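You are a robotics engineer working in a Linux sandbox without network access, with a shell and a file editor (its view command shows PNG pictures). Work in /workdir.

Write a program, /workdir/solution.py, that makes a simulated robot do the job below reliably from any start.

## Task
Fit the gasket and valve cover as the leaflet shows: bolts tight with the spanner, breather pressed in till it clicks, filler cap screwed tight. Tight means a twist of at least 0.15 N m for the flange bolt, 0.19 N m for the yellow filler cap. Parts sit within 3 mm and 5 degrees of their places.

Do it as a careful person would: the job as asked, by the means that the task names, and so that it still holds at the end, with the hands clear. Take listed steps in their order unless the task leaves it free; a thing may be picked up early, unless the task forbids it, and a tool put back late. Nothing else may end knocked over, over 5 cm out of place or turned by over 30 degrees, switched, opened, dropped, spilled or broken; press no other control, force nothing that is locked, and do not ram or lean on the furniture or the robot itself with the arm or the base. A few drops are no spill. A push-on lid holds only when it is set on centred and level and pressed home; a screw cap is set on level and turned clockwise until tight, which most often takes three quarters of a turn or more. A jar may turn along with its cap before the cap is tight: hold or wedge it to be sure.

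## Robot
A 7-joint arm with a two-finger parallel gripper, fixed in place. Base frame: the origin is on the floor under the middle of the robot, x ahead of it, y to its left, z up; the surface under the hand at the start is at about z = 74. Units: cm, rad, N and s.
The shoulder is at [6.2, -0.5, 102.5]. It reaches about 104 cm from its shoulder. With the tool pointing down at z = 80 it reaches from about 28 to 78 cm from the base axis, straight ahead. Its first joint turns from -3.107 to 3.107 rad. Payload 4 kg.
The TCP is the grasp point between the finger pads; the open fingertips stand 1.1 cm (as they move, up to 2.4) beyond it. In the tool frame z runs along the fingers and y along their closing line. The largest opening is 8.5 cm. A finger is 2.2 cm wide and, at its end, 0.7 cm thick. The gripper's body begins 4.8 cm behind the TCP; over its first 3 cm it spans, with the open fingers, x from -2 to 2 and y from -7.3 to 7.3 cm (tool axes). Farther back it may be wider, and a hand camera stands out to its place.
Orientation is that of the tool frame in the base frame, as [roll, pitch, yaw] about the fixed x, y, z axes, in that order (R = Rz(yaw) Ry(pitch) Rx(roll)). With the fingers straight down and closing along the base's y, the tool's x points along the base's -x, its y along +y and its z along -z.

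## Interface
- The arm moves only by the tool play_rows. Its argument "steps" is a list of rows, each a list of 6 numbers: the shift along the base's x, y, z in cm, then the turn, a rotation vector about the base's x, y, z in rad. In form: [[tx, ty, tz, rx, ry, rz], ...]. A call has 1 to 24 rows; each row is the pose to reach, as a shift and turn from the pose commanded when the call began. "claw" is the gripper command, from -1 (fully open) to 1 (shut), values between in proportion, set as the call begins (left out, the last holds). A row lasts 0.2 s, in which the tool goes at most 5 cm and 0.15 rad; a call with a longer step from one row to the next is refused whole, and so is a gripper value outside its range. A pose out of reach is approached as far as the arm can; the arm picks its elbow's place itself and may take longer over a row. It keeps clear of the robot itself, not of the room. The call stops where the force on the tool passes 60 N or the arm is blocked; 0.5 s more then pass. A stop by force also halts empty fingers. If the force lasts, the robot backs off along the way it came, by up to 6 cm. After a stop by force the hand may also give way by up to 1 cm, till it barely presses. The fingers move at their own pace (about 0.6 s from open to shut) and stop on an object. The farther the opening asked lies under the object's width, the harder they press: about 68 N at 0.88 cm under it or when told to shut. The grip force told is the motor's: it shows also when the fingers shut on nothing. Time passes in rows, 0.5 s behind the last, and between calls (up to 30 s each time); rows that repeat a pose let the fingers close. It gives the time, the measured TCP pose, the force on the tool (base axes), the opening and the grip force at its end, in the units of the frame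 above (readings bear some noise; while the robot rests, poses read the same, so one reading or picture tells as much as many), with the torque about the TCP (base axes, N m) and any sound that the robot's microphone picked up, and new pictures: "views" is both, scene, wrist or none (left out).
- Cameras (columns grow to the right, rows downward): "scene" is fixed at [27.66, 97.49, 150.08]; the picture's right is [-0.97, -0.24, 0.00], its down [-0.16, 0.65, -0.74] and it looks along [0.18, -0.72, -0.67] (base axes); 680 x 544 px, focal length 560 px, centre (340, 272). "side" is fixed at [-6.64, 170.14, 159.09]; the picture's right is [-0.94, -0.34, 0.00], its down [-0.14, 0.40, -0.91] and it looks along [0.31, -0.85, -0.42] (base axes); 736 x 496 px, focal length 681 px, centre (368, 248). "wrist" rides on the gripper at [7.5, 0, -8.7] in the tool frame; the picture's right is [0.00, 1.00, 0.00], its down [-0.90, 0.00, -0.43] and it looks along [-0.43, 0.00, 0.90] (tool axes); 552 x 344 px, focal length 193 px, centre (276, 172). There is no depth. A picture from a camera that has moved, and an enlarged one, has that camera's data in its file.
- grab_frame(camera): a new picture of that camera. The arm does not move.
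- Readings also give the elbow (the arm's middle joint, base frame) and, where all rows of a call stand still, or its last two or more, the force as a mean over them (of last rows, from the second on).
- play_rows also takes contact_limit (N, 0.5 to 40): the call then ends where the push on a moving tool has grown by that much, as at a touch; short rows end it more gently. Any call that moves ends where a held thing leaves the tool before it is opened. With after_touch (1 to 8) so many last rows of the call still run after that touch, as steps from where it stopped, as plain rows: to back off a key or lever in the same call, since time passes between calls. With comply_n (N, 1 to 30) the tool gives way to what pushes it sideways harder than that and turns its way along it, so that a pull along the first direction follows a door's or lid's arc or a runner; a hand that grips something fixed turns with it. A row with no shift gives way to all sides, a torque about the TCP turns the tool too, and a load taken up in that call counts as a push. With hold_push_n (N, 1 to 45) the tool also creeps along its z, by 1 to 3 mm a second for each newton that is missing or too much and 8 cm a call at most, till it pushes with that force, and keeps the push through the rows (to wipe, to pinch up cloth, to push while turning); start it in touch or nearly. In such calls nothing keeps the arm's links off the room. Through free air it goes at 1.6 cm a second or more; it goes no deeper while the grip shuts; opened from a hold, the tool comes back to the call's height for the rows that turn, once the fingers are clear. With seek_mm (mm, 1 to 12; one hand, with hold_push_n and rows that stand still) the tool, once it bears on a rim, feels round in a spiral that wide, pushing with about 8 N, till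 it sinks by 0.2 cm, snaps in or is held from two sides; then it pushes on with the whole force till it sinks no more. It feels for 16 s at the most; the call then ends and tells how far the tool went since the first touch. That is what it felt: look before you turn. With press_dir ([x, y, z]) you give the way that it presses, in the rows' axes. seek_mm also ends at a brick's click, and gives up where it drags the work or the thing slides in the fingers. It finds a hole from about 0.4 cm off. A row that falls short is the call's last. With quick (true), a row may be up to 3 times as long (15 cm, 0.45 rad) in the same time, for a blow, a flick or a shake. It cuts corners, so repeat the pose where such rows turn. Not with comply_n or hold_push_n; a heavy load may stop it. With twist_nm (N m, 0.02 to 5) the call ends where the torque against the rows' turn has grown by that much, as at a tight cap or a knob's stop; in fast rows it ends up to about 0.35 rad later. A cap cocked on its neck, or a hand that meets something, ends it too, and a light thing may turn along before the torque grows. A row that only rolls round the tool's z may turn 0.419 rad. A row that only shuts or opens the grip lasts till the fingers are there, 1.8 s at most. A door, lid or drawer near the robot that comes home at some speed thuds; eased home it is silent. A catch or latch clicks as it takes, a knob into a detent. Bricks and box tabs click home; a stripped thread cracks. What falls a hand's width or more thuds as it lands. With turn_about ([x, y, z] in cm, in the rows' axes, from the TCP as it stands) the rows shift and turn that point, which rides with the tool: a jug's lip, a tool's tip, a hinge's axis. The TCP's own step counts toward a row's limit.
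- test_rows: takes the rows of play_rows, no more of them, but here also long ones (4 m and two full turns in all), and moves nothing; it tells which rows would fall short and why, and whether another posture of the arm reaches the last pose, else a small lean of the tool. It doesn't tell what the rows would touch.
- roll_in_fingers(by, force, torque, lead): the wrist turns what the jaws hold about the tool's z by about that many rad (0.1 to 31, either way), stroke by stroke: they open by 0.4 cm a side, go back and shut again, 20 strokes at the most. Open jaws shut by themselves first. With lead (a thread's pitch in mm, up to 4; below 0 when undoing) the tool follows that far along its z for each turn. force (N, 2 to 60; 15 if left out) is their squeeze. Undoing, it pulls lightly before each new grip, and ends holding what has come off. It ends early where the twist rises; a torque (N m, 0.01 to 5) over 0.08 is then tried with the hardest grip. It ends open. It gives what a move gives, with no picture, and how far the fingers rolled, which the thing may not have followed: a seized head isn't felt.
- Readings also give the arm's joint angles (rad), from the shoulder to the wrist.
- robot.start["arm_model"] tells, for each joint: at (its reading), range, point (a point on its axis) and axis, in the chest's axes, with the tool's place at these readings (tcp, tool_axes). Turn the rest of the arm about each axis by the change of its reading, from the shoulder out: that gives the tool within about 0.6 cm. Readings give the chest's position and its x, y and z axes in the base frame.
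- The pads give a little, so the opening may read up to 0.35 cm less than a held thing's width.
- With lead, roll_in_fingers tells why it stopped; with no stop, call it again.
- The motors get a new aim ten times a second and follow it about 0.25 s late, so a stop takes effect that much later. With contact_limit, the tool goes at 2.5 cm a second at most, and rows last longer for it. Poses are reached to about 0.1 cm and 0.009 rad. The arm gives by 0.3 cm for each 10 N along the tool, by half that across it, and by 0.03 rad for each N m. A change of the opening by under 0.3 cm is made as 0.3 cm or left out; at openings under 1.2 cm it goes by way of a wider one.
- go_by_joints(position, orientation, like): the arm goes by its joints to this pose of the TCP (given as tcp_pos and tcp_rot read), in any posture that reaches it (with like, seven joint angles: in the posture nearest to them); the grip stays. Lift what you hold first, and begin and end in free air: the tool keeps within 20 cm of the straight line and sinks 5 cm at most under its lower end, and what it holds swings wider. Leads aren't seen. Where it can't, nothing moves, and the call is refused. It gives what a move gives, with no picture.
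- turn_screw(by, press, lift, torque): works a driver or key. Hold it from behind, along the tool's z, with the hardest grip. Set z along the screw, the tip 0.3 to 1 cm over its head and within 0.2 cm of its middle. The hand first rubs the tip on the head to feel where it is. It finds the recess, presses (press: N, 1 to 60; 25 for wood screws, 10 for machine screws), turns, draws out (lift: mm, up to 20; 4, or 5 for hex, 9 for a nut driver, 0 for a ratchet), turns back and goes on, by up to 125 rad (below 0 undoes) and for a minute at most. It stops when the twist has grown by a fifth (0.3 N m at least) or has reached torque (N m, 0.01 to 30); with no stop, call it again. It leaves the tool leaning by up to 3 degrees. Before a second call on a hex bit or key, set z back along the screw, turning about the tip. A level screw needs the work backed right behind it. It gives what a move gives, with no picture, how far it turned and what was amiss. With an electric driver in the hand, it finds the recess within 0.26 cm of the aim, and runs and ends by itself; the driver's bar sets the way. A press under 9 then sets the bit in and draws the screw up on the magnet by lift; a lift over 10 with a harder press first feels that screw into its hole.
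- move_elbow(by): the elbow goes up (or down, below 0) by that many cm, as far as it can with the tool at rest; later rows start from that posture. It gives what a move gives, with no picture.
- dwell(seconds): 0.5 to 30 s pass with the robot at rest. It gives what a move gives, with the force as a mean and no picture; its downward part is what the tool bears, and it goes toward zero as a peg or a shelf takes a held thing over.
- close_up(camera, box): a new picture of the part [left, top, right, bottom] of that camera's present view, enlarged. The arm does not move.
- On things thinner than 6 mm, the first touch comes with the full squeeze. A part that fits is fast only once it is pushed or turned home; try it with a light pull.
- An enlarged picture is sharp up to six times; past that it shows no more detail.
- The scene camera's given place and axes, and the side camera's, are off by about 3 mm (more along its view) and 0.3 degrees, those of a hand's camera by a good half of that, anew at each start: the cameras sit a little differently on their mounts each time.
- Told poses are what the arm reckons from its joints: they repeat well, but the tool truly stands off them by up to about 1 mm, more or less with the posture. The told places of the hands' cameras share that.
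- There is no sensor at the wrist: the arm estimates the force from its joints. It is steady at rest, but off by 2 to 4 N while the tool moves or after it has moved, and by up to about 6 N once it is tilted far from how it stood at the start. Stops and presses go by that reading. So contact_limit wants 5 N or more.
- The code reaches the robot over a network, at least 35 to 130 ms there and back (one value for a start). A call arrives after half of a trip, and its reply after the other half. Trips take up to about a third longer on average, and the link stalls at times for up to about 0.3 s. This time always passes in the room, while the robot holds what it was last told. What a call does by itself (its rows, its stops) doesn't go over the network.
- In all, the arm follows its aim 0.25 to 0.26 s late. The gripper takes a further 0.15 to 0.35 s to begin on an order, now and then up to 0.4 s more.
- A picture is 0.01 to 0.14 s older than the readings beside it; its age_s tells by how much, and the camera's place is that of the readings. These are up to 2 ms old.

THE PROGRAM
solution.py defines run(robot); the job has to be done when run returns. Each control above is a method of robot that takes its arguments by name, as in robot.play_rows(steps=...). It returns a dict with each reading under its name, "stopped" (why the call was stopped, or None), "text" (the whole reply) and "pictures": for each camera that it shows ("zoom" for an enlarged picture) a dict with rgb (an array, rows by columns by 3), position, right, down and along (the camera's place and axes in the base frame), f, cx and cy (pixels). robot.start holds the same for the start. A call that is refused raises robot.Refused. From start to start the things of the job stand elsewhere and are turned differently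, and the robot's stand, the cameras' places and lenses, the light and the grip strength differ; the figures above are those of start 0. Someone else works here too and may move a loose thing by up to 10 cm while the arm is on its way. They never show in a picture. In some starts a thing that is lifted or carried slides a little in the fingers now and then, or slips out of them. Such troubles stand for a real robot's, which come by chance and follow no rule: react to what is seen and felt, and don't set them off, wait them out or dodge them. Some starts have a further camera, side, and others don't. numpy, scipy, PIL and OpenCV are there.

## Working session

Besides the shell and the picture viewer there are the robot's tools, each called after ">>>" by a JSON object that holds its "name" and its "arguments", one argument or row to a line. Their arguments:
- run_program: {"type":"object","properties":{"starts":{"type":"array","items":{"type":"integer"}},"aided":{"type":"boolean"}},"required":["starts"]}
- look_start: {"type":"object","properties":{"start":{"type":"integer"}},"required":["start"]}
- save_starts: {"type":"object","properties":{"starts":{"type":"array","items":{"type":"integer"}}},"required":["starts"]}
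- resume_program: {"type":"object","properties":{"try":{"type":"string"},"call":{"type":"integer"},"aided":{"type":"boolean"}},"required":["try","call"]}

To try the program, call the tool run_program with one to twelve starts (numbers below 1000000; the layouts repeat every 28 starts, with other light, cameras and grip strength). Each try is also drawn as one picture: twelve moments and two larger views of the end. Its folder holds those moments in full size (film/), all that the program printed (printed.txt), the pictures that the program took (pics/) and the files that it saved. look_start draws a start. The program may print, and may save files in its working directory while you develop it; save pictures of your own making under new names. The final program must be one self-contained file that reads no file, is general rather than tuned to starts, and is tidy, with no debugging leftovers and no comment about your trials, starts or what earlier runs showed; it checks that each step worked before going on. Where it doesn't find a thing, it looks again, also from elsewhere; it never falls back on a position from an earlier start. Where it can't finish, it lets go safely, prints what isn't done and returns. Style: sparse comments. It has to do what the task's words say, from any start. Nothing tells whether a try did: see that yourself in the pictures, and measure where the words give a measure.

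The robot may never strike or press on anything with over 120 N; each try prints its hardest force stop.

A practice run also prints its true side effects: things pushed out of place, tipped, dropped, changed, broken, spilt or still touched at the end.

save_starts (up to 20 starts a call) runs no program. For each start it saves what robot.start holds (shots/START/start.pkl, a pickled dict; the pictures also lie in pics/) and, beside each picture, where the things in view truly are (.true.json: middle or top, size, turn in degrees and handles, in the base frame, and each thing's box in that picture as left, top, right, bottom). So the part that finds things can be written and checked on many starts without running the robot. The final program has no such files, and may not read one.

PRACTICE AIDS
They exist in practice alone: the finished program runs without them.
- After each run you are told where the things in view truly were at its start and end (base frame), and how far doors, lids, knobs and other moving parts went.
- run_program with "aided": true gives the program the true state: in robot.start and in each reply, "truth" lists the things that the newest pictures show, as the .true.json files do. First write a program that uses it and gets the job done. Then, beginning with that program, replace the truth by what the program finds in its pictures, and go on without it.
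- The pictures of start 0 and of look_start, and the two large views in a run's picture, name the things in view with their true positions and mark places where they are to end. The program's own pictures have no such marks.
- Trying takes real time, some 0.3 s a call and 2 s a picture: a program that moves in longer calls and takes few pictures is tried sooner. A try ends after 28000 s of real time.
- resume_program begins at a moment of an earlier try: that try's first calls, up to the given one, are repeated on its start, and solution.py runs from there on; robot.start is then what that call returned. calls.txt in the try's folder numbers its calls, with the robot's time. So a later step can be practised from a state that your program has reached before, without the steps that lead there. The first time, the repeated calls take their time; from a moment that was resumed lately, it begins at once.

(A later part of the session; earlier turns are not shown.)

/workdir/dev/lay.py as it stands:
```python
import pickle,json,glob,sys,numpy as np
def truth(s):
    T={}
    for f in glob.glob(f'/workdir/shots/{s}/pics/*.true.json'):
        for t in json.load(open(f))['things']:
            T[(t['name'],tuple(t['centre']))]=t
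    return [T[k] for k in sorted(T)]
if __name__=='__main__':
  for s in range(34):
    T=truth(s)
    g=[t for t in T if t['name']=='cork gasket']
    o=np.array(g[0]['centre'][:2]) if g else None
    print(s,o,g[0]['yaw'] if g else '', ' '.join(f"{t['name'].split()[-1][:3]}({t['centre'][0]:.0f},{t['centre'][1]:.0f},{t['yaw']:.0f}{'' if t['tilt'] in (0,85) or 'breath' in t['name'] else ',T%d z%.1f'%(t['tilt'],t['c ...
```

```bash
cd /workdir && cat src/f_bench.py src/e_see.py
```

```text
# ---------------------------------------------------------------- keeping track of the bench

# What is fixed round the cylinder head, as boxes from the middle of its foot.
FIXTURES = ([((-27, -64, -5), (60, 64, 0)), ((-9, -14, 0), (9, 14, 0.8)),
             ((-5.5, -13, 0), (5.5, 13, HEAD_HEIGHT)), ((-1.8, -11, 0), (1.8, 11, HEAD_HEIGHT + 2.6)),
             ((-19, -8, 0), (-16, 8, 2.2)), ((-19, -10, 0), (-16, 10, 0.4)),
             ((-19, 19.5, 0), (-16, 22.5, 2.2)), ((-19, 17.7, 0), (-16, 24.3, 0.4)),
             ((-19.3, -34, 0), (-15.7, -20, 0.4)), ((-2.2, -38.5, 0), (0.2, -22.5, 0.9))]
            + [((-19.3, y - 0.5, 0), (-15.7, y + 0.5, 1.6)) for y in (-31.5, -22.5)]
            + [((-8.7, y - 31.1, 0), (6.7, y - 29.9, 1.4)) for y in (-7.4, -2, 2, 7.4)]
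            + [((x - 1, y - 1, HEAD_HEIGHT - 2), (x + 1, y + 1, HEAD_HEIGHT)) for x, y in BOLT_HOLES]
            + [((x - 0.45, y - 0.45, 0), (x + 0.45, y + 0.45, z)) for s in (-1, 1) for x, y, z in (
                (-17.5, 9 * s, 0.85), (-17.5, 21 + 2.4 * s, 0.85), (-17.5, -27 + 6.2 * s, 0.85),
                (-7.7, 12.7 * s, 1.25), (7.7, 12.7 * s, 1.25))])
SPANNER_REST = (-17.5, -27)
SURVEY = ((-12, -26), (-15, 8), (-14, 42), (6, 32))
SURVEY_AGAIN = ((10, 4), (6, -18), (-19, -10), (-19, 24), (0, 20), (0, 52), (-8, -46))
OUTLOOKS = sorted(((turn, back, aside, more) for turn in (0, 0.4, -0.4, 0.9, -0.9, 1.5, -1.5, np.pi)
                   for back in (0, 0.15, -0.15, 0.3, -0.3, 0.45, 0.6, 0.8) for aside in (0, 0.2, -0.2, 0.5, -0.5, 0.7, -0.7)
                   for more in (0, 4, 9)), key=lambda o: abs(o[0]) + 2 * np.hypot(o[1], o[2]) + 0.08 * o[3])


def corners(frame, x, y):
    return frame([[i * x, j * y, 0] for i in (-1, 1) for j in (-1, 1)])


class Bench:
    """What is where, and the looking that finds it out."""

    def __init__(self, arm):
        self.arm = arm
        self.head = self.leaflet = None
        self.loose = {part: [] for part in PARTS + (stick,)}
        self.fitted = {part: [] for part in PARTS}
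        self.lost = {}

    @property
    def top(self):
        return self.head.at_height(TABLE)

    def obstacles(self, *skip, extra=()):
        items = [(self.top, low - 0.1 * (X + Y), high + 0.1 * (X + Y)) for low, high in FIXTURES]
        sheet = self.leaflet * Pose(R=rot(Y * np.arctan2(LEAFLET[0], LEAFLET[2])))
        items.insert(SHEET, (sheet, (-1.2, -LEAFLET[1] - 1.2, 0), (14, LEAFLET[1] + 1.2, np.hypot(*LEAFLET[::2]) + 1)))
        for part in PARTS:
            for pose in self.loose[part] + self.fitted[part]:
                items += part.boxes(pose) if pose not in skip else []
        return Boxes(items + list(extra))

    def hiding(self):
        return HEAD.placed(self.head) + [piece for pose in self.fitted[cover] for piece in COVER.placed(pose)]

    def go(self, goal, q, *load):
        self.arm.go(goal, self.obstacles(), q, *load)

    def look(self, target, distance, yaw=None, unlike=(), axis=ORIGIN):
        """Brings the hand camera to see target steeply, but well aside from the views unlike round axis, if it can."""
        across = np.eye(3) - np.outer(axis, axis)
        outward = heading(bearing(target - SHOULDER))
        yaw = bearing(outward) if yaw is None else yaw
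        obstacles = self.obstacles()
        for turn, back, aside, more in OUTLOOKS:
            tilt = np.cross(outward, Z) * back + outward * aside
            sight = rot(tilt) @ Z
            if any(unit(across @ sight) @ unit(across @ (view.pose.p - target)) > np.cos(0.42) for view in unlike):
                continue
            pose = self.arm.eye(target, distance + more, yaw + turn, tilt)
            q = posture(pose, 0.25)
            beam = np.array([np.r_[target + sight * d, 1.0] for d in range(7, 18, 2)])
            if q is not None and obstacles.gaps(beam).min() > 0 and obstacles.to_arm(q, hand_spheres(FULLY_OPEN)) > 2:
                self.arm.go(pose, obstacles, q)
                return True
        return False

    def balance(self, view, camera):
        rgb, seen = view.plan(self.top * Pose([-8, 0, 0]), (17, 60), 0.5)
        colour = np.median(rgb[seen], 0)
        self.arm.gain[camera] = self.arm.gain[camera] * BENCH_COLOUR * colour.sum() / colour

    def find_head(self):
        arm = self.arm
        plate = find_plate([arm.cameras["scene"], arm.cameras["wrist"]])
        for turn in (0.7, -1.4, 0.7):
            if plate is None:
                arm.play([arm.aim.turned(Z * a, SHOULDER) for a in np.linspace(0, turn, 24)], contact_limit=25)
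                plate = find_plate([arm.snap(arm.pose.p, camera, 999) for camera in ("scene", "wrist")])
        if plate is None:
            raise Missing("the cylinder head was not found")
        self.head = plate.at_height(TABLE + HEAD_HEIGHT)
        self.balance(arm.cameras["scene"], "scene")
        self.leaflet = find_leaflet(arm.snap(plate.p, "scene", 999), self.top) or self.top * Pose(13 * X)
        self.look(self.top([-12, 0, 0]), 42, self.head.yaw)
        self.balance(arm.snap(self.head.p, margin=999), "wrist")
        self.head = Fit([arm.snap(corners(self.head, 7.6, 13), margin=3)], HEAD, self.head, (2, 2, 0, 0, 0, 0.1), 2.0).pose
        pads = Shape([finger_pieces(arm.opening, Pose())[k] for k in (0, 1, 4, 5)], finger_cue)
        view = arm.snap(arm.pose(pads.points), margin=0.3)
        fingers = max((Fit([view], pads, arm.pose.shifted(d * view.pose.R[:, 2]), [0.3] * 3 + [0.005] * 3, 0.4)
                       for d in (-0.8, -0.4, 0, 0.4)), key=lambda fit: fit.quality)
        block, fits = self.top * Pose([-17.5, 0, 2.2]), []
        for turn in (1.4, 0, -1.4):
            self.look(block.p, 24, self.head.yaw + turn)
            fits.append(Fit([arm.snap(block(BLOCK.points), margin=2)], BLOCK, block, (1, 1, 0.3, 0, 0, 0.05), 0.7))
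        arm.correction["wrist"], block = calibrate([fingers], fits)
        dev_log('cal', fingers.quality, *[f.quality for f in fits])  # DEV
        fit = Fit(self.ear_views(self.head), HEAD, self.head, (1, 1, 0, 0, 0, 0.05), 0.8, finest=0.15)
        say('head', fit.pose, fit.quality, 'corr', arm.correction["wrist"], 'block', fit.pose.inv() * block)  # DEV
        if fit.quality < 0.5:
            raise Trouble("the cylinder head was not seen clearly")
        self.head = fit.pose

    def ear_views(self, frame):
        """Enlarged pictures of the four bolt holes, with the hand turned either way so that its errors cancel."""
        views = []
        for turn in (-1.4, 1.4):
            if self.look(frame.p, 30, self.head.yaw + turn, views[:1]):
                views += [self.arm.snap(frame([0.8 * x, y, 0]), margin=4) for x, y in BOLT_HOLES]
        if not views:
            raise Trouble("the cylinder head cannot be looked at")
        return views

    def pictures(self, part, pose):
        if not part.large:
            return [self.arm.snap(pose(part.shape.points), margin=1.5)]
        height = part.shape.points[:, 2].max()
        return [self.arm.snap(pose(cuboid((-7.6, 3 * s, 0), (7.6, 13 * s, height))), margin=1) for s in (-1, 1)]

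    def scan(self, place):
        area = self.top * Pose([place[0], place[1], 0])
        self.look(area.p, 42, self.head.yaw)
        view = self.arm.snap(corners(area, 15, 24))
        return {part: find(view, part, (area, (20, 28)), self.hiding()) for part in PARTS}

    def survey(self):
        scans = [self.scan(place) for place in SURVEY]
        for part in PARTS:
            middle, known = part.shape.middle, self.loose[part]
            for fit in sorted((fit for scan in scans for fit in scan[part]), key=lambda f: -f.score):
                if len(known) < part.count and all(np.linalg.norm(fit.pose(middle) - p(middle)) > 1 for p in known):
                    known.append(part.plain(fit.pose))
            dev_log(part.name, *[(np.round(f.pose.p[:2]).tolist(), round(float(f.score), 2), round(float(f.quality), 2)) for s in scans for f in s[part]])  # DEV
        say('survey', *[dev_err(part, pose) for part in PARTS for pose in self.loose[part]])  # DEV

    def measure(self, part, guess):
        """The pose of a part that lies near guess, from two or three sides; None if it is not there."""
        views, middle, slim = [], part.shape.middle, part.breadth < 3
        hiding = self.hiding() if guess(middle)[2] < self.head.p[2] - 2 else []
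        for sides in (1, 2, 3):
            look = partial(self.look, guess(middle), 26 if part.large else 20, unlike=views)
            if look(axis=guess.R[:, 0] * slim) or look():
                views += self.pictures(part, guess)
            if not views:
                break
            score, other = match(views, part, self.obstacles()) if sides == 3 else (0, None)
            fit = identify(views, part, [guess, other] if score > 0.05 else [guess], hiding)
            say('measure', part.name, sides, fit.quality, float(score), dev_err(part, fit.pose))  # DEV
            if fit.quality > 0.35:
                guess = part.plain(fit.pose)
            if sides > 1 and fit.quality > part.sure - 0.15 * (score > 0.12):
                return self.at_rest(part, guess, views, hiding)
        return None

    def at_rest(self, part, pose, views, hiding):
        """The usual way of lying that is nearest to pose, unless the part seems to be propped on something."""
        rest = min((flat(pose.p * (X + Y), pose.yaw) * r for r in part.rests), key=partial(part.apart, pose))
        rest = part.plain(Fit(views, part.shape, rest, part.freedom, 0.3, hiding).pose)
        propped = part.large or self.obstacles().gaps(carried(rest, part.specks)).min() < -0.2
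        say('rest', part.apart(pose, rest), propped, dev_err(part, rest))  # DEV
        return rest if part.apart(pose, rest) < (0.25 if part.round else 0.6) + 0.4 * (not propped) else pose

    def overviews(self, target, radius, distance, axis=ORIGIN):
        views = []
        for _ in range(3):
            if self.look(target, distance, unlike=views, axis=axis):
                views.append(self.arm.snap(circle(target, radius)))
        return views

    def search(self, part, place):
        """Looks round a place for a part that may lie any way up and on top of anything."""
        above = np.r_[place[:2], TABLE + 40]
        target = above - Z * (min(self.obstacles().hit(above, -Z[None])[0][0], 40) - 1)
        views, rejected = self.overviews(target, 24 if part.large else 19, 42), []
        while views and len(rejected) < 3:
            score, guess = match(views, part, self.obstacles(extra=rejected))
            say('search', part.name, len(views), float(score), guess, dev_err(part, guess))  # DEV
            if score < (0.04 if part is bolt else 0.1):
                break
            pose = self.measure(part, guess)
            if pose:
                return pose
            rejected.append((guess, part.shape.points.min(0), part.shape.points.max(0)))
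        if views and part is spanner:
            self.search_askew(views)
        return None

    def search_askew(self, views):
        score, guess = match(views, stick, self.obstacles())
        say('stick', float(score), guess, dev_err(stick, guess))  # DEV
        if score > 0.4:
            score, guess = match(views + self.overviews(guess.p, 17, 30, guess.R[:, 0]), stick, self.obstacles())
            say('stick2', float(score), guess, dev_err(stick, guess))  # DEV
        if score > stick.sure:
            self.loose[stick] = [guess]
            raise Askew("the spanner does not lie flat")

    def locate(self, part, guess=None):
        """Where a loose part lies now. If it is not at guess, it is looked for nearby and then all over."""
        if guess:
            self.loose[part].remove(guess)
            self.lost[part] = guess(part.shape.middle)
        pose = guess and self.measure(part, guess)
        last = self.lost.get(part, self.head.p)
        places = [last] + [self.top([x, y, 0]) for x, y in SURVEY + SURVEY_AGAIN]
        for place in sorted(places, key=lambda p: np.linalg.norm(p - last)):
            pose = pose or self.search(part, place)
        if not pose:
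            raise Missing("the %s was not found" % part.name)
        self.lost.pop(part, None)
        self.loose[part] = [other for other in self.loose[part] if part.apart(other, pose) > 1] + [pose]
        return pose


# ---------------------------------------------------------------- seeing

def find_plate(views):
    """The green plate under the cylinder head, its x pointing away from the robot; or None."""
    step, half = 0.5, (80, 100)
    frame = Pose([30, 0, TABLE + 0.8])
    plans = [view.plan(frame, half, step) for view in views]
    green = np.mean([green_cue(rgb) * seen for rgb, seen in plans], 0).astype(np.float32)
    gx, gy = np.meshgrid(*[np.arange(-44, 45) * step] * 2)
    best, found = 0.12, None
    for yaw in np.radians(np.arange(0, 180, 3)):
        u, v = np.abs(gx * np.cos(yaw) + gy * np.sin(yaw)), np.abs(gy * np.cos(yaw) - gx * np.sin(yaw))
        rim = (u < 9) & (v < 14) & ((u > 5.4) | (v > 12.7))
        kernel = np.where(rim, 1.0, -1.0 * ((u < 12) & (v < 17))) / rim.sum()
        _, score, _, spot = cv2.minMaxLoc(cv2.filter2D(green, -1, kernel, borderType=cv2.BORDER_CONSTANT))
        if score > best:
            p = frame(np.r_[np.array(spot) * step - half, 0])
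            best, found = score, flat(p, bearing(p) + wrap(yaw - bearing(p), np.pi))
    return found


def find_leaflet(view, top):
    """The leaflet's stand behind the head, or None."""
    white = (grey_cue(view.rgb) * brightness(view.rgb)).astype(np.float32)
    along = np.linspace(-0.9, 0.9, 12)
    border = np.array([(a, s) for a in along for s in (-1, 1)] + [(s, a) for a in along for s in (-1, 1)])
    outward = np.trunc(border) * [0.025, 0.035]
    places = np.stack(np.meshgrid(np.arange(10, 34, 0.7), np.arange(-22, 22, 0.7), [0]), -1).reshape(-1, 1, 3)
    best, found = 0.2, None
    for yaw in np.arange(-0.4, 0.41, 0.03):
        inner, outer = (sample(white, view.project(top(places + flat(ORIGIN, yaw)(
            np.outer(b[:, 0], LEAFLET * Y) + np.outer(b[:, 1] + 1, LEAFLET * (X + Z) / 2)))))
            for b in (border - outward, border + outward))
        score = np.clip(inner - outer, -0.6, 0.6).mean(1)
        if score.max() > best:
            best, found = score.max(), top * flat(places[score.argmax(), 0], yaw)
    say('leaflet', best)  # DEV
    return found


def calibrate(finger_fits, block_fits):
    """The hand camera's true place against its told one, and the pose of the block that it saw."""
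    block = block_fits[0].pose
    wobble = np.array([0.03] * 3 + [0.0008] * 3)
    prior = np.r_[[0.2] * 3, [0.004] * 3, 1, 1, 0.3, 1e-4, 1e-4, 0.1, np.tile(wobble, len(block_fits))]

    def misses(x):
        x = x * prior
        poses = [f.edges[0].view.tool for f in finger_fits]
        poses += [block * nudge(x[6:12]) * nudge(d) for d in x[12:].reshape(-1, 6)]
        out = [x / prior]
        for fit, pose in zip(finger_fits + block_fits, poses):
            for e in fit.edges:
                moved = e.view.pose * (e.view.told * nudge(x[:6])).inv() * pose
                good = np.sqrt(e.weight) * (np.abs(e.misses(fit.pose)) < 1.5)
                out.append(e.misses(moved) * good * 6 / np.sqrt(len(good) + 20))
        return np.concatenate(out)

    x = least_squares(misses, np.zeros(len(prior)), diff_step=1e-4, method="lm").x * prior
    return nudge(x[:6]), block * nudge(x[6:12])


def find(view, part, area, hiding=()):
    """The fits of what looks like the part in a view, lying in area (frame, half sizes)."""
    shape = part.shape
    fits = []
    for score, pose in spot(view, shape, part.rests[0], part.cue, area, hiding, part.count + 1):
        if score < 0.3:
            break
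        fit = max((Fit([view], shape, pose.turned(Z * a, pose(shape.middle)), part.freedom,
                       1.5 if part is cover else 0.5, hiding) for a in (0, np.pi)), key=lambda f: f.quality)
        fit.score = score * fit.quality
        if fit.quality > 0.4:
            fits.append(fit)
    return fits


def coloured(views, part, pose):
    """The share of a part's upper faces that shows its colour."""
    places = [view.project(pose(part.skin[part.normals[:, 2] > 0.9])) for view in views]
    return np.concatenate([lookup(part.cue(view.rgb), uv)[view.inside(uv)] for view, uv in zip(views, places)]).mean()


def lettering(views, pose):
    """What speaks for or against the filler cap lying so, by the dark print where it would bear its word."""
    word = pose * Pose([0, 1.3, 2.1])
    facing, view = max(((unit(view.pose.p - word.p) @ word.R[:, 2], view) for view in views), key=lambda v: v[0])
    red = view.plan(word, (0.9, 0.4), 0.03)[0][..., 0]
    return (facing > 0.6) * (min(np.mean(red < 0.6 * np.percentile(red, 75)), 0.3) - 0.12)


def identify(views, part, guesses, hiding):
    """The best fit of a part near any of the guesses, whichever way round it lies."""
    def best(poses, reach):
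        fits = [Fit(views, part.shape, pose, part.askew, reach, hiding) for pose in poses]
        return max(fits, key=lambda fit: fit.quality + (part is cap and lettering(views, fit.pose)))

    rough = best([twin for guess in guesses for twin in part.twins(guess)], 1.5 if part is cover else 0.6)
    return best(part.twins(rough.pose), 0.4)


def hexagon(view, middle, across):
    """The bearing of a corner of the level hexagon at middle."""
    step, half = 0.01, 1.0
    level = np.log(view.plan(Pose(middle), (half, half), step)[0] + 20.0)
    tensor = gaussian_filter((gradient(level, 1.4) ** 2).sum(2), 1.0)
    tensor = np.dstack([tensor.real, tensor.imag]).astype(np.float32)
    facing = np.repeat(np.pi / 6 + np.arange(6) * np.pi / 3, 9)
    points = (across / 2 + 1j * np.tile(np.linspace(-0.25, 0.25, 9), 6)) * np.exp(1j * facing)

    def clarity(centres, yaw, scale):
        at = (np.reshape(centres, (-1, 1)) + scale * points * np.exp(1j * yaw)) / step
        seen = sample(tensor, np.dstack([at.real, at.imag]) + round(half / step))
        edge = seen[..., 0] * np.cos(2 * (facing + yaw)) + seen[..., 1] * np.sin(2 * (facing + yaw))
        return np.log1p(np.sqrt(np.maximum(edge, 0)) / 0.015).mean(1)

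    grid = np.arange(-0.04, 0.041, 0.02)
    centres = (grid + 1j * grid[:, None]).ravel()
    tries = [(yaw, scale) for yaw in np.arange(0, np.pi / 3, 0.04) for scale in (0.97, 1.0, 1.03)]
    scores = np.array([clarity(centres, *t) for t in tries])
    k, c = np.unravel_index(scores.argmax(), scores.shape)
    x = np.r_[centres[c].real, centres[c].imag, tries[k]]
    return minimize(lambda x: -clarity(x[0] + 1j * x[1], *x[2:])[0], x, method="Nelder-Mead",
                    options=dict(initial_simplex=np.vstack([x, x + 0.012 * np.eye(4)]), xatol=5e-4)).x[2]
```

```bash
cd /workdir && cat src/c_match.py src/z_dev.py; cat exp/drill.py; cat dev/st.py; cat build.sh
```

```text
# ---------------------------------------------------------------- matching things in any pose

DICE = np.random.default_rng(1)
NOTHING, BENCH, SHEET = -1, 0, 1  # what a ray may meet among the known things


def posed(rows, points):
    """The points under each row of shift and turn."""
    return points @ Rotation.from_rotvec(rows[:, 3:]).as_matrix().transpose(0, 2, 1) + rows[:, None, :3]


def breed(score, rows, spread, rounds, kept=30, brood=12):
    """The best rows of shift and turn, after trying ever closer round the better ones."""
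    marks = score(rows)
    for shrink in np.geomspace(1, 0.1, rounds):
        order = np.argsort(-marks)[:kept]
        a, b, c = rows[DICE.choice(order, (3, kept * brood))]
        young = a + (b - c) * DICE.random((len(a), 1)) ** 3 + DICE.normal(size=a.shape) * spread * shrink
        rows, marks = np.vstack([rows[order], young]), np.r_[marks[order], score(young)]
    return rows[np.argsort(-marks)[:kept]]


def skin(pieces, count):
    """Points spread evenly over the outside of the pieces, and the normals there."""
    hulls = [ConvexHull(np.vstack([piece, piece - 1e-3 * Z])) for piece in pieces]
    corners = np.vstack([hull.points[hull.simplices] for hull in hulls])
    area = np.linalg.norm(np.cross(corners[:, 1] - corners[:, 0], corners[:, 2] - corners[:, 0]), axis=1)
    faces = DICE.choice(len(area), 20 * count, p=area / area.sum())
    points = np.einsum("nk,nkc->nc", DICE.dirichlet((1, 1, 1), len(faces)), corners[faces])
    normals = np.vstack([hull.equations[:, :3] for hull in hulls])[faces]
    room = 99.0 * np.all([((points + 0.01 * normals) @ hull.equations[:, :3].T + hull.equations[:, 3]).max(1) > 0
                          for hull in hulls], axis=0)
    chosen = []
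    for _ in range(count):
        chosen.append(room.argmax())
        room = np.minimum(room, np.linalg.norm(points - points[chosen[-1]], axis=1))
    return points[chosen], normals[chosen]


def gradient(layers, blur):
    """The slope of each layer of a picture, as complex numbers."""
    return sum(k * gaussian_filter(layers, (blur, blur, 0), order=o) for k, o in ((1, (0, 1, 0)), (1j, (1, 0, 0))))


def clear_of_fingers(view):
    return ~shadow(view, finger_pieces(view.opening, view.tool), 6)[::2, ::2]


class Trace:
    """How much each place in a view speaks for a part, beyond what the known things there account for."""

    def __init__(self, view, part, known):
        self.view, self.part = view, part
        self.rays = view.ray(np.stack(np.meshgrid(*(np.arange(0, n, 2) for n in view.size)), -1))
        self.depth, which = known.hit(view.pose.p, self.rays)
        cue = cv2.blur(part.cue(view.rgb).astype(np.float32), (3, 3))[::2, ::2]
        tint = cv2.blur(greenness(view.rgb), (3, 3))[::2, ::2]
        usual = np.full(cue.shape, 0.35, np.float32)
        for k in np.unique(which[which != BENCH]) if part is not cap else ():
            there = which == k
            if part is spanner and k != NOTHING and np.median(cue[there]) > 0.5:
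                cue[there] *= ramp(tint[there] - np.median(tint[there]), 0.012, 0.04)
            usual[there] = max(0.35, np.percentile(cue[there], 70))
        too_wide = np.ones([int(1.3 * part.breadth * view.f / (view.pose.p[2] - TABLE) / 2) | 1] * 2)
        usual = np.maximum(usual, cv2.morphologyEx(cue, cv2.MORPH_OPEN, too_wide))
        self.signs = (cue - cv2.dilate(usual, np.ones((5, 5)))) * clear_of_fingers(view)

    def score(self, rows):
        points = posed(rows, self.part.skin)
        sight = points - self.view.pose.p
        far, uv = np.linalg.norm(sight, axis=2), self.view.project(points)
        facing = np.abs((posed(rows * [0, 0, 0, 1, 1, 1], self.part.normals) * sight).sum(2)) / far
        shown = self.view.inside(uv) & (far < lookup(self.depth, uv / 2) + 0.5)
        return (sample(self.signs, uv / 2) * facing * shown - ramp(points[..., 2], TABLE, TABLE - 2)).mean(1)

    def seeds(self, count):
        """Rows of shift and turn that put some point of the part where this view speaks for it."""
        part = self.part
        liking = np.maximum(cv2.blur(self.signs, (3, 3)), 0).ravel() ** 2 * np.isfinite(self.depth.ravel()) + 1e-12
        at = DICE.choice(len(liking), count, p=liking / liking.sum())
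        far = np.minimum(self.depth.ravel()[at], 99) - DICE.exponential(0.6 + 0.08 * part.size, count)
        tilt = DICE.normal(size=(count, 2)) * DICE.random((count, 1)) * (0.5 if part.size > 10 else 3)
        turn = Rotation.from_euler("xyz", np.column_stack([tilt, DICE.uniform(0, 2 * np.pi, count)]))
        places = self.view.pose.p + self.rays.reshape(-1, 3)[at] * far[:, None]
        return np.column_stack([places - turn.apply(DICE.choice(part.skin, count)), turn.as_rotvec()])


class Streak:
    """How much each line in a view speaks for a thin straight thing, but for edges that run along the known things."""

    def __init__(self, view, part, known):
        self.view, self.half = view, part.size / 2
        uv = np.stack(np.meshgrid(*(np.arange(0, n, 2) for n in view.size)), -1)
        self.rays = view.ray(uv)
        self.depth, which = known.hit(view.pose.p, self.rays)
        slope = gradient(np.log(view.rgb + 25.0) @ [[1 / 3, 1], [1 / 3, 0], [1 / 3, -1]], 0.7)
        strength, way = ramp(np.abs(slope), 0.03, 0.06), np.exp(1j * np.angle(slope))
        once, twice = (gaussian_filter(strength * way ** k, (1, 1, 0))[::2, ::2] for k in (1, 2))
        angle = np.angle(twice.sum(2)) / 2
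        self.across = unit(np.cross(self.rays, view.ray(uv + np.dstack([-np.sin(angle), np.cos(angle)]))))
        near, wide = maximum_filter(which, 5), 0.22 * view.f / (view.pose.p[2] - TABLE)
        off, depthwise = (np.einsum("hwc,hwck->hwk", v, known.R[near]) ** 2 for v in (self.across, self.rays))
        counts = ((near == BENCH) | (off > 0.025 * (1 - depthwise)).all(2)) & clear_of_fingers(view)
        counts &= ~maximum_filter(np.isin(which, (NOTHING, SHEET)), int(12 * wide))
        once, twice = (gaussian_filter(edges * counts[..., None], (wide, wide, 0)) for edges in (once, twice))
        lines = np.maximum(np.abs(twice.sum(2)) - 0.5 * np.abs(once).sum(2), 0) * np.exp(1j * np.angle(twice.sum(2)))
        self.lines = np.dstack([lines.real, lines.imag]).astype(np.float32)

    def score(self, rows):
        at = np.linspace(-1.2, 1.2, 41)
        points, within = posed(rows, np.outer(at * self.half, X)), np.abs(at) < 1
        sight, uv = points - self.view.pose.p, self.view.project(points)
        angle = 2 * np.arctan2(*(uv[:, -1] - uv[:, 0]).T[::-1])
        edge = np.clip(-5 * np.einsum("nkc,cn->nk", sample(self.lines, uv / 2), [np.cos(angle), np.sin(angle)]), -0.3, 1)
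        edge *= self.view.inside(uv) & (np.linalg.norm(sight, axis=2) < lookup(self.depth, uv / 2) + 1)
        length = np.linalg.norm(np.cross(unit(sight.mean(1)), unit(points[:, -1] - points[:, 0])), axis=1)
        sunk = ramp(points[:, within, 2], TABLE + 0.5, TABLE - 1.5).mean(1)
        return length ** 0.6 * (edge[:, within].mean(1) - 0.12 * edge[:, ~within].mean(1)) - sunk

    def seeds(self, count):
        """Rows of shift and turn that lay the thing along some edge in this view."""
        liking = (np.linalg.norm(cv2.blur(self.lines, (5, 5)), axis=2) ** 3 * np.isfinite(self.depth)).ravel() + 1e-12
        at = DICE.choice(len(liking), count, p=liking / liking.sum())
        rays, across = self.rays.reshape(-1, 3)[at], self.across.reshape(-1, 3)[at]
        slope, level = DICE.normal(size=(count, 1)) * DICE.random((count, 1)), unit(np.cross(across, Z))
        along = level * np.cos(slope) + np.cross(across, level) * np.sin(slope)
        far = np.minimum(self.depth.ravel()[at, None], 99) - DICE.exponential(1 + 6 * np.abs(slope))
        places = self.view.pose.p + rays * far + along * DICE.uniform(-self.half, self.half, (count, 1))
        return np.column_stack([places, unit(np.cross(X, along)) * np.arccos(along[:, :1])])


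def match(views, part, known):
    """The pose of a part that best accounts for what the views show besides the known things, and how well."""
    traces = [(Streak if part is stick else Trace)(view, part, known) for view in views]

    def score(rows):
        return np.mean([trace.score(rows) for trace in traces], 0)

    spread = np.repeat([0.3 + 0.04 * part.size, 0.1 + 1.5 / part.size], 3)
    rows = np.vstack([breed(score, trace.seeds(2500), spread, 8, 20, 10)[:4] for trace in traces * 2])
    best = breed(score, rows, spread / 2, 14)[:1]
    return score(best)[0], part.plain(nudge(best[0]))


def surface(view, pieces, uv, margin):
    """How far along each ray the nearest of the pieces lies, grown by margin; inf where none does."""
    rays, depth = view.ray(uv), np.full(len(uv), np.inf)
    for piece in pieces:
        planes = ConvexHull(np.vstack([piece + margin * d for d in (X, Y, Z, -X, -Y, -Z)])).equations
        slope = rays @ planes[:, :3].T + 1e-9
        t = -(planes[:, :3] @ view.pose.p + planes[:, 3]) / slope
        enter, leave = np.where(slope < 0, t, 0).max(1), np.where(slope > 0, t, np.inf).min(1)
        depth = np.where(enter < leave, np.minimum(depth, enter + margin), depth)
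    return depth


def edge_field(rgb, blur=0.3):
    """Edges as vectors at twice their angle, so that their sign does not count."""
    layers = np.dstack([np.sqrt(rgb + 4.0), 10 * np.log((rgb[..., 1] + 15.0) / (rgb[..., 2] + 15.0))])
    tensor = (gradient(layers, 1) ** 2).sum(2) + 1e-9
    field = 1.3 * tensor / np.sqrt(np.abs(tensor)) / (0.15 + np.sqrt(gaussian_filter(np.abs(tensor), 3)))
    return cv2.GaussianBlur(np.dstack([field.real, field.imag]).astype(np.float32), (0, 0), blur)


class Likeness:
    """The edges that a held thing showed the hand camera when it was gripped."""

    def __init__(self, view, pieces):
        field = edge_field(view.rgb)
        uv = np.argwhere(shadow(view, pieces, 10) & (np.linalg.norm(field, axis=2) > 0.55))[:, ::-1]
        uv = DICE.permutation(uv)[:2500]
        depth = surface(view, pieces, uv, 0.15)
        keep = depth < surface(view, finger_pieces(view.opening, view.tool), uv, 0.08)
        self.pads = Pose(Z * (fingertip(view.opening) - 0.5))
        self.points = (view.tool * self.pads).inv()(view.pose.p + view.ray(uv[keep]) * depth[keep, None])
        self.edges = field[uv[keep, 1], uv[keep, 0]]

    def slide(self, view):
        """How the thing has moved in the tool's frame since then."""
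        frame, loose = view.tool * self.pads, np.array([0.5, 0.04, 0.25, 0.01, 0.2, 0.01])

        def score(field, n, rows):
            seen = sample(field, view.project(frame(posed(rows, self.points[:n]))))
            return (seen * self.edges[:n]).mean((1, 2)) / (1 + 0.01 * ((rows / loose) ** 2).sum(1))

        rough, fine = partial(score, edge_field(view.rgb, 3), 250), partial(score, edge_field(view.rgb), 1200)
        still = np.zeros((1, 6))
        rows = breed(rough, DICE.normal(size=(3000, 6)) * loose, loose / 6, 5)
        best = breed(fine, np.vstack([rows, still]), loose / 12, 12, 12, 8)[:1]
        ends = frame(posed(np.vstack([still, best]), self.points)) - view.pose.p
        shown = np.linalg.norm(np.cross(unit(ends[0]), ends[1]), axis=1).max()
        self.gain, self.best = shown, best[0]  # DEV
        return self.pads * nudge(best[0] * (shown > 0.13)) * self.pads.inv()


# DEV-ONLY SECTION
import pickle, inspect, time
DEV = dict(n=0, truth=None, log=None)
STD = ('clock','tcp_pos','tcp_rot','ft_force','torque','opening','finger_force','joint angles','elbow','chest position','chest axes',"joints allow a turn about the tool's z of")
def dev_log(*a):
    if DEV['log'] is None: DEV['log'] = open('log.txt', 'w')
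    builtins.print(*a, file=DEV['log'], flush=True)
def dev_picture(reply, view, camera):
    DEV['n'] += 1
    who = [f.function for f in inspect.stack(0)[2:6]]
    view.number = DEV['n']
    pic = dict(reply['pictures']['zoom']); pic['rgb'] = cv2.imencode('.png', view.rgb)[1]
    pickle.dump(dict(pic=pic, p=view.tool.p, R=view.tool.R, cp=view.pose.p, cR=view.pose.R, truth=reply.get('truth'), opening=view.opening, who=who, camera=camera), open('v%03d.pkl' % DEV['n'], 'wb'))
    dev_log('PIC', DEV['n'], camera, who)
class DevRobot:
    def __init__(self, robot):
        self.r = robot; self.Refused = robot.Refused; self.n = 0
        s = dict(robot.start)
        if 'arm_model' not in s or s.get('clock', 1) > 0:
            s = dict(robot.dwell(seconds=0.5)); s['pictures'] = {}
            for k in ('wrist', 'scene', 'side'):
                s['pictures'][k] = robot.grab_frame(camera=k)['pictures'][k]
            self.n = 4
        self.start = s; DEV['rng'] = np.random.default_rng(int(abs(sum(s['pictures']['scene']['position'])) * 1000) + SEED)
    def __getattr__(self, name):
        def f(**kw):
            job = DEV.get('job'); part = job and job.hand.part
            if name == 'go_by_joints' and part and INJECT.get(part.name, 0) > DEV['rng'].random():
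                INJECT[part.name] *= INJECT.get('decay', 0)
                t = min(DEV['rng'].uniform(0.1, 1.15), 1); q = job.arm.q + t * (np.array(kw['like']) - job.arm.q); P = forward(q)[2]
                try: self.r.go_by_joints(position=P.p.tolist(), orientation=Rotation.from_matrix(P.R).as_euler('xyz').tolist(), like=q.tolist()); self.n += 1
                except self.Refused: pass
                self.r.play_rows(steps=[[0] * 6] * 4, claw=float(max(1 - 2 * (job.arm.opening + DEV['rng'].uniform(0.8, 2.5)) / 8.5, -1)))
                r = dict(self.r.play_rows(steps=[[0] * 6] * 4, claw=1.0)); self.n += 1
                r['stopped'] = 'INJECTED: the held thing left the tool'; r['text'] += '\n' + r['stopped']
                dev_log('# INJECT', part.name, round(t, 2))
            else: r = getattr(self.r, name)(**kw)
            self.n += 1
            if r.get('truth'): DEV['truth'] = r['truth']
            if 'tcp_pos' in r:
                k = {a: round(b, 2) if isinstance(b, float) else b for a, b in kw.items() if a not in ('steps', 'like', 'position', 'orientation')}
                extra = [l for l in r['text'].split('\n') if l.split(':')[0] not in STD and l != r['stopped'] and not l.startswith('stops so')]
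                who = [x.function for x in inspect.stack(0)[1:7] if x.function not in ('play', 'line', 'call', 'shift', 'run', '<module>')][:2]
                DEV['line'] = ' '.join(map(str, (self.n, r['clock'], name[:4], k, r['tcp_pos'], r['tcp_rot'], 'F', r['ft_force'], 'T', r['torque'], 'o', r['opening'], r['finger_force'], (r['stopped'] or '').split('; the commanded')[0], extra or '')))
                dev_log(DEV['line'], '/'.join(who), 'q', r['joint angles'])
            return r
        return f
def say(*a):
    a = [np.round(x, 2).tolist() if isinstance(x, (np.ndarray, float)) else '<%s %s>' % (np.round(x.p, 2).tolist(), np.round(np.degrees(rotvec(x.R)), 1).tolist()) if isinstance(x, Pose) else x for x in a]
    dev_log('#', *a)
def last(tag=''): dev_log('#', DEV['line'])
def tru(name): return [t for t in DEV['truth'] or [] if name in t['name']]

def dev_fit(fit, views):
    import os
    DEV['f'] = DEV.get('f', 0) + 1
    rec = [(getattr(e.view, 'number', 0), e.view.project(fit.pose(e.points)).astype(np.float32), e.found.astype(np.float32), e.weight.astype(np.float32)) for e in fit.edges]
    pickle.dump((rec, fit.quality, fit.pose.p, fit.pose.R), open('fits.pkl', 'ab'))
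def tru(name): return [(t['centre'], t['yaw'], t['tilt']) for t in DEV['truth'] or [] if name in t['name']]

def dev_err(part, pose, frame=None):
    c = pose(part.shape.middle * ([1, 0, 0] if part is spanner else 1)); T = tru(part.name)
    if not T: return part.name[:3] + '?'
    t = min(T, key=lambda t: np.linalg.norm(t[0] - c)); d = np.array(t[0]) - c
    if frame: d = d @ frame.R
    return '%s(%d,%d,%d;%d)' % (part.name[:3], *np.round(d * 10), t[2])
def dev_enc(x):
    if isinstance(x, Pose): return ('POSE', x.p.tolist(), x.R.tolist())
    if isinstance(x, Part): return ('PART', (PARTS + (stick,)).index(x))
    if isinstance(x, Hold): return [('HOLD', i, HOLDS[p].index(x)) for i, p in enumerate(PARTS) if x in HOLDS[p]][0]
    if isinstance(x, np.ndarray): return ('ARR', x.tolist())
    if isinstance(x, dict): return {dev_enc(k): dev_enc(v) for k, v in x.items() if not isinstance(v, (Arm, Bench, View, Hand))}
    if isinstance(x, Likeness): return ('LIKE', dev_enc(vars(x)))
    if isinstance(x, list): return [dev_enc(v) for v in x]
    if isinstance(x, np.generic): return x.item()
    return x if isinstance(x, (int, float, str, set, tuple)) else None
def dev_dec(x):
    if isinstance(x, tuple) and x and x[0] == 'LIKE': o = Likeness.__new__(Likeness); vars(o).update(dev_dec(x[1])); return o
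    if isinstance(x, tuple) and x and x[0] == 'POSE': return Pose(x[1], x[2])
    if isinstance(x, tuple) and x and x[0] == 'PART': return (PARTS + (stick,))[x[1]]
    if isinstance(x, tuple) and x and x[0] == 'HOLD': return HOLDS[PARTS[x[1]]][x[2]]
    if isinstance(x, tuple) and x and x[0] == 'ARR': return np.array(x[1])
    if isinstance(x, dict): return {dev_dec(k): dev_dec(v) for k, v in x.items()}
    if isinstance(x, list): return [dev_dec(v) for v in x]
    return x
def dev_mark(job, name):
    dev_log('MARK', name, job.arm.robot.n, DEV.get('name'), 'cpu %.0f' % time.process_time())
    open('state_%s.txt' % name, 'w').write(repr(dev_enc(dict(step=DEV.get('step'), n=job.arm.robot.n, arm=dict(correction=job.arm.correction, gain=job.arm.gain, aim=job.arm.aim), bench=vars(job.bench), hand=vars(job.hand), job=vars(job)))))
STATE = None
INJECT = {}
SEED = 0
STOP = 99
def dev_steps(job, steps):
    DEV['job'], DEV['troubles'], first = job, [], 0
    if STATE:
        s = dev_dec(STATE); first = s['step']
        for o, k in ((job.arm, 'arm'), (job.bench, 'bench'), (job.hand, 'hand'), (job, 'job')): vars(o).update({a: b for a, b in s[k].items() if b is not None})
        job.arm.robot.n += s['n']
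    def wrapped(i, name, step):
        def f():
            again = DEV.get('step') == i
            DEV['step'], DEV['name'], DEV['again'] = i, name, DEV['again'] + 'r' if again else ''
            dev_mark(job, str(i) + DEV['again']); step()
        return name, f
    return [wrapped(i, *s) for i, s in enumerate(steps)][first:STOP]
def dev_trouble(name, trouble):
    dev_log('# TROUBLE', name, trouble); DEV['troubles'].append('%d %s' % (DEV['step'], str(trouble)[:60]))
import builtins
def print(*a): dev_log('PRINT', *a)
def dev_end(steps):
    builtins.print('FAILED at ' + steps[0] if steps else 'DONE', '; '.join(DEV['troubles']))
    dev_log('# END', 'FAILED at ' + steps[0] if steps else 'DONE')
_steps = dev_steps
PLAN = (('spanner', 7), ('bolt', 6), ('breather', 2), ('filler cap', 2))
def dev_steps(job, steps):
    hand, rng, done = job.hand, DEV['rng'], {}
    def goals(part, k):
        top = job.bench.fitted[cover][0]
        if part is bolt: return upright_at(job.mouths[k] + 3 * Z)
        if part is breather: return upright_at(top(GROMMET))
        return [flat(top(FILLER - 0.2 * Z), yaw) for yaw in np.arange(12) * np.pi / 6]
    def drill(part, i):
        st = dict(dropped=False, k=int(rng.integers(4)))
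        def step():
            if done.get(part, 0) < i: return
            if hand.part and hand.part is not part: hand.let_go()
            if not hand.part: job.take_spanner(st['k']) if part is spanner else hand.take(part, towards(goals(part, st['k']), 2.0))
            for _ in range(6 * (not st["dropped"])):
                INJECT[part.name] = 0.6
                try: job.bring_spanner(st['k']) if part is spanner else hand.carry(goals(part, st['k']), 2.0, 3.0)
                finally: st['dropped'], INJECT[part.name] = INJECT[part.name] == 0, 0
                job.arm.shift(2 * Z); st['k'] = (st['k'] + 1) % 4
                if part in (cap, breather): hand.hover([hand.origin])
            done[part] = i + 1
        return 'drill %s (spanner)' % part.name, step
    DEV['done'] = done
    return _steps(job, steps[:4] + [drill(p, i) for name, n in PLAN for p in PARTS if p.name == name for i in range(n)])
def dev_end(undone):
    from itertools import groupby
    builtins.print({p.name[:3]: n for p, n in DEV['done'].items()}, '; '.join('%s x%d' % (k.replace('the ', ''), len(list(g))) for k, g in groupby(t for t in DEV['troubles'] if 'slipped' not in t)))
import sys; ARG=sys.argv[1:]
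__name__='x';exec(open('/workdir/dev/mock.py').read())
_z=open('/workdir/src/z_dev.py').read(); exec(_z[_z.index('def dev_dec'):_z.index('def dev_mark')])
def state(run,mark='stuck'):
    n,s=run.split('_');j=make(int(s)%28);S=dev_dec(eval(open('/workdir/runs/%03d_start%s/state_%s.txt'%(int(n),s,mark)).read()))
    for o,k in ((j.bench,'bench'),(j.hand,'hand'),(j,'job')): vars(o).update({a:b for a,b in S[k].items() if b is not None})
    j.bench.loose[stick]=[];return j
#!/bin/bash
# build.sh exp.py [run_dir_prefix mark]
cd /workdir
cat $(ls src/[a-y]_*.py) src/z_dev.py $1 > solution.py
if [ -n "$2" ]; then d=$(ls -d runs/$2* | head -1); echo "STATE = $(cat $d/state_$3.txt)" >> solution.py; echo $d $(grep "MARK $3 " $d/log.txt); fi
python3 -c "exec(open('/workdir/solution.py').read())" && date
```

```bash
cd /workdir && cat dev/mock.py | cut -c1-260; cat dev/ed.py dev/u.py | cut -c1-260; ls runs/032_start88 | grep -v pkl | tr '\n' ' '; ls runs/032_start87 | grep -v pkl | tr '\n' ' '
```

```text
# kinematic mock with perfect sight: tests logic and planning.  usage: mock.py layouts...
exec(open('/workdir/dev/u.py').read());src()
import time,types,traceback
VERB='-v' in sys.argv
DEV={}
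def say(*a):
    if VERB or a[0] in('aside','rake') or a[0]=='swing' and a[1][0]>6: OUT.append(' '.join(str(np.round(x,2)) if isinstance(x,(float,np.ndarray)) else str(x) for x in a if not isinstance(x,Pose)))
def last(*a): pass
dev_mark=dev_picture=last
def dev_err(*a): return ''
tru=dev_err
def dev_trouble(n,t): OUT.append('TROUBLE %s: %s'%(n,t))
class Fit:
    def __init__(s,views,shape,guess,*a,**k):
        s.pose=Pose(guess.p,guess.R);s.quality=1.;s.score=1
        s.edges=[types.SimpleNamespace(view=v,misses=lambda p:np.zeros(3),scale=1,weight=np.ones(50)) for v in views]
def hexagon(view,m,*a,**k): return float(np.round(m[0]))
def lettering(*a): return .3
def coloured(*a): return 1
class Likeness:
    def __init__(s,*a): pass
    def slide(s,v): return Pose()
class Mock:
    class Refused(Exception): pass
    def __init__(s,n):
        s.start=start(n);s.q=np.array(s.start['joint angles']);s.pose=forward(s.q)[2];s.open=8.5;s.n=0;s.t=0;s.flips=0
    def rep(s,stop=None,text='',**k):
        s.n+=1
        return dict(tcp_pos=s.pose.p,tcp_rot=Rotation.from_matrix(s.pose.R).as_euler('xyz'),opening=s.open,ft_force=[0,0,0],torque=[0,0,1.],finger_force=0,stopped=stop,text=text+' heard: snap',**{'joint angles':s.q},**k)
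    def play_rows(s,steps,claw=None,**k):
        base=prev=s.job.arm.aim;assert 0<len(steps)<=24
        for r in steps:
            p=base.turned(r[3:]).shifted(r[:3]);v=rotvec(prev.R.T@p.R)
            assert np.linalg.norm(p.p-prev.p)<=5 and np.linalg.norm(v)<=(.419 if np.abs(v[:2]).max()<1e-3 else .15),'row too long'
            opts=[o for d in (0,-.01,.01,-.03,.03,-.08,.08,-.2,.2) for o in inverse(p,s.q[2]+d) if slack(o)>-.04]
            q=min(opts,key=lambda o:np.linalg.norm(o-s.q),default=None)
            if q is None or np.abs(q-s.q).max()>1.5: OUT.append('SHORT');return s.rep(text='out of reach')
            s.q,s.pose,prev=q,p,p;s.t+=.2
        if claw is not None:
            s.open=(1-claw)/2*8.5
            f=sys._getframe(3)
            if f.f_code.co_name=='grasp' and s.open<f.f_locals['hold'].width: s.open=f.f_locals['hold'].width
            elif s.open==0 and 'cap' in f.f_code.co_name: s.open=1.2
            elif f.f_code.co_name=='run_down': s.open=max(s.open,1)
        return s.rep('torque' if 'hold_push_n' in k and 'twist_nm' in k and s.job.cap_turns>1 else None)
    def go_by_joints(s,position,orientation,like):
        s.t+=np.abs(s.q-like).max()*3+.7;s.q=np.array(like);s.pose=Pose(position,Rotation.from_euler('xyz',orientation).as_matrix());return s.rep()
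    def roll_in_fingers(s,by,**k):
        f=sys._getframe(2).f_locals;left=max((f['bolts'][f['k']].p[2]-f['mouth'][2]-.02)*62.8,0)
        return s.rep('the twist rose' if left<by else None,**{'fingers rolled':min(left,by)})
def layout(n):
    f='/workdir/dev/layouts/%d.pkl'%n
    if os.path.exists(f):
        d=pickle.load(open(f,'rb'));return Pose(*d['leaflet']),{p:[Pose(*x) for x in d[p.name]] for p in PARTS}
    top=true_head(n).at_height(74);L={p:[] for p in PARTS};L[spanner]=[top*flat([-17.5,-34.3,2.03],-np.pi/2)]
    for t in truth(n):
        k=t['name'].split()[-1];c=np.array(t['centre']);y=np.radians(t['yaw']);p=dict(cover=cover,cap=cap,gasket=gasket,valve=breather,bolt=bolt).get(k)
        if p: L[p].append(flat(c*[1,1,0],y+np.pi/2*p.large)*Pose(-p.shape.middle*X)*p.rests[0])
    return top*Pose(19*X),L
def make(n):
    r=Mock(n);j=r.job=Job(r);b=j.bench;b.head=true_head(n);b.leaflet,b.loose=layout(n);b.loose[stick]=[];DEV['job']=j
    j.arm.snap=lambda *a,**k:types.SimpleNamespace(pose=j.arm.pose*j.arm.mount,tool=j.arm.pose)
    return j
_print=print
def print(*a): pass
if __name__=='__main__':
  for n in [int(a) for a in sys.argv[1:] if a[0]!='-'] or range(28):
    OUT=[];t=time.time();j=make(n);res='ok'
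    try:
        for name,step in j.steps()[2:]:
            t1=time.time()
            if not j.attempt(name,step,1): res='FAIL';break
            if time.time()-t1>12: OUT.append('slow %s %.0f'%(name,time.time()-t1))
        j.stand_clear()
    except Exception: res='CRASH '+traceback.format_exc(-2)
    _print(n,res,'calls %d sim %.0f cpu %.0f'%(j.arm.robot.n,j.arm.robot.t,time.time()-t),('\n' if VERB else ' | ').join(OUT),flush=True)
def sub(path, a, b):
    path='/workdir/src/'+path.replace('.py','')+'.py'; s=open(path).read(); assert s.count(a)>=1,(path,a); open(path,'w').write(s.replace(a,b))
def cut(path, a, b, new):
    path='/workdir/src/'+path.replace('.py','')+'.py'; s=open(path).read(); i=s.index(a); j=s.index(b,i+1) if b else len(s); open(path,'w').write(s[:i]+new+s[j:])
import sys,pickle,glob,json,os
sys.path.insert(0,'/workdir/dev')
exec(open('/workdir/src/a_base.py').read())
from mont import mont
np.set_printoptions(precision=3,suppress=True,linewidth=170)
def rundir(n):
    return sorted(glob.glob('/workdir/runs/%03d_*'%n))[0] if isinstance(n,int) else '/workdir/runs/'+n
def load(run,name):
    f=glob.glob(rundir(run)+f'/**/{name}.pkl',recursive=True)[0]
    d=pickle.load(open(f,'rb'));v=View(d['pic']);v.tool=Pose(d['p'],d['R']);v.truth=d.get('truth');v.d=d;return v
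def grid(v,frame,half,step,tick=1):
    im,_=v.plan(frame,half,step);im=im.copy()
    h,w=im.shape[:2]
    o=im.copy()
    for k in np.arange(-int(half[0]/tick),int(half[0]/tick)+1)*tick:
        x=int(round(w//2+k/step));cv2.line(o,(x,0),(x,h),(0,255,255),1);cv2.putText(im,'%g'%k,(x+2,12),0,.4,(0,255,255),1)
    for k in np.arange(-int(half[1]/tick),int(half[1]/tick)+1)*tick:
        y=int(round(h//2+k/step));cv2.line(o,(0,y),(w,y),(0,255,255),1);cv2.putText(im,'%g'%k,(2,y-2),0,.4,(0,255,255),1)
    return cv2.addWeighted(im,.8,o,.2,0)
def show(ims,cols=2,path='/workdir/dev/v.png'): mont(ims,cols,path)
def tri(obs):
    A=np.zeros((3,3));b=np.zeros(3)
    for v,uv in obs:
        d=v.ray(np.array(uv,float));M=np.eye(3)-np.outer(d,d);A+=M;b+=M@v.pose.p
    P=np.linalg.solve(A,b)
    return P,[np.round(v.project(P)-uv,1) for v,uv in obs]
from lay import truth
def start(s): return pickle.load(open(f'/workdir/shots/{s}/start.pkl','rb'))
def true_head(s):
    g=[t for t in truth(s%28) if t['name']=='cork gasket'][0]
    yaw=np.radians(round((g['yaw']+90)/45)*45)
    c=np.array(g['centre']);
    if s%28==15: c=np.array([66,-10.5,0])
    return flat(flat([c[0],c[1],81.8],yaw)([1,30.5,0]),yaw)
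TOP=lambda p,a=0: Pose(p,rot(Z*a)@np.array([[0,1,0],[1,0,0],[0,0,-1.]]))
def pic(run,n):
    d=pickle.load(open(rundir(run)+'/v%03d.pkl'%n,'rb'));d['pic']['rgb']=cv2.imdecode(d['pic']['rgb'],1)
    v=View(d['pic']);v.pose=Pose(d['cp'],d['cR']);v.tool=Pose(d['p'],d['R']);v.truth=d.get('truth');v.opening=d['opening'];v.who=d['who'];v.number=n;v.camera=d['camera'];return v
def tagged(run,tag):
    return [pic(run,int(l.split()[2])) for l in open(rundir(run)+'/log.txt') if l.startswith('TAG') and l.split()[1] in tag.split()]
def allpics(run):
    return [pic(run,int(os.path.basename(f)[1:4])) for f in sorted(glob.glob(rundir(run)+'/v[0-9]*.pkl'))]
def lab(im,t):
    im=np.ascontiguousarray(im).copy();cv2.putText(im,str(t),(4,16),0,.55,(0,0,0),3);cv2.putText(im,str(t),(4,16),0,.55,(0,255,255),1);return im
def runs(n): return [os.path.basename(x) for x in sorted(glob.glob('/workdir/runs/%03d_*'%n),key=lambda x:int(x.split('start')[1].split('_')[0]))]
def snum(r): return int(r.split('start')[1].split('_')[0])
def src(*names):
    for f in sorted(glob.glob('/workdir/src/[b-y]_*.py')): exec(compile(open(f).read(),f,'exec'),globals())
def dev_fit(*a): pass
def dev_log(*a): pass
def say(*a): print(*[np.round(x,3) if isinstance(x,(np.ndarray,float)) else x for x in a])
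def draw(fits,v=None,k=2):
    if not isinstance(fits,list): fits=[fits]
    v=v or fits[0].edges[0].view
    im=cv2.resize(v.rgb,None,fx=k,fy=k,interpolation=cv2.INTER_CUBIC)
    for f in fits:
      for e in f.edges:
        if e.view is not v: continue
        for p,q,w in zip(v.project(f.pose(e.points)),e.found,e.weight):
            good=w>.25 and np.linalg.norm(p-q)<1.5
            cv2.circle(im,tuple(np.round(((p+.5)*k-.5)*16).astype(int).tolist()),16,(0,255,0) if good else (255,0,0),-1,cv2.LINE_AA,4)
    return im
_g={}
def gains(run,cam='wrist'):
    if (run,cam) not in _g:
        H=true_head(snum(run)).at_height(74)
        v=tagged(run,'survey' if cam=='wrist' else 'scene')[-1 if cam!='wrist' else 2];im,ok=v.plan(H*Pose([-10,0,0]),(14,60),.5);m=np.median(im[ok],0)
        _g[run,cam]=np.array([.43,.333,.237])/(m/m.sum())
    return _g[run,cam]
def bal(run,tag):
    vs=tagged(run,tag)
    for v in vs: v.rgb=np.clip(v.rgb*gains(run,v.camera),0,255).astype(np.uint8)
    return vs
def x6(P): return np.r_[P.p*10,rotvec(P.R)*1000].round(1)
def fits_of(run):
    F={}
    try:
        f=open(rundir(run)+'/fits.pkl','rb')
        while True:
            rec,q,p,R=pickle.load(f)
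            F.setdefault(tuple(sorted({r[0] for r in rec})),[]).append((Pose(p,R),q))
    except (EOFError,FileNotFoundError): return F
def measured(run,name):
    out=[];ns=[];F=None
    for l in open(rundir(run)+'/log.txt'):
        if l.startswith('PIC'): ns.append(int(l.split()[1]))
        if l.startswith('# measure '+name):
            F=F or fits_of(run);k=tuple(ns[-(4 if name in('cover','gasket') else 2):])
            if k in F: out.append(([pic(run,n) for n in k],F[k][0][0]))
    return out
def dev_dec(x):
    if isinstance(x, tuple) and x and x[0] == 'POSE': return Pose(x[1], x[2])
    if isinstance(x, tuple) and x and x[0] == 'PART': return PARTS[x[1]]
    if isinstance(x, tuple) and x and x[0] == 'ARR': return np.array(x[1])
    if isinstance(x, dict): return {dev_dec(k): dev_dec(v) for k, v in x.items()}
    if isinstance(x, list): return [dev_dec(v) for v in x]
    return x
def drops(n=25):
    for r in runs(n):
        for d in pickle.load(open(rundir(r)+'/drops.pkl','rb')):
            b=Bench(None);vars(b).update(dev_dec(d['bench']))
            yield r,PARTS[d['part']],b,d
calls.txt film film.png log.txt pics printed.txt solution.py state_0.txt state_1.txt state_2.txt state_2r.txt state_2rr.txt state_2rrr.txt state_2rrrr.txt state_2rrrrr.txt state_2rrrrrr.txt state_2rrrrrrr.txt state_stuck.txt calls.txt film film.png log.txt pics printed.txt solution.py state_0.txt state_1.txt state_2.txt state_3.txt state_3r.txt state_3rr.txt state_3rrr.txt 
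```

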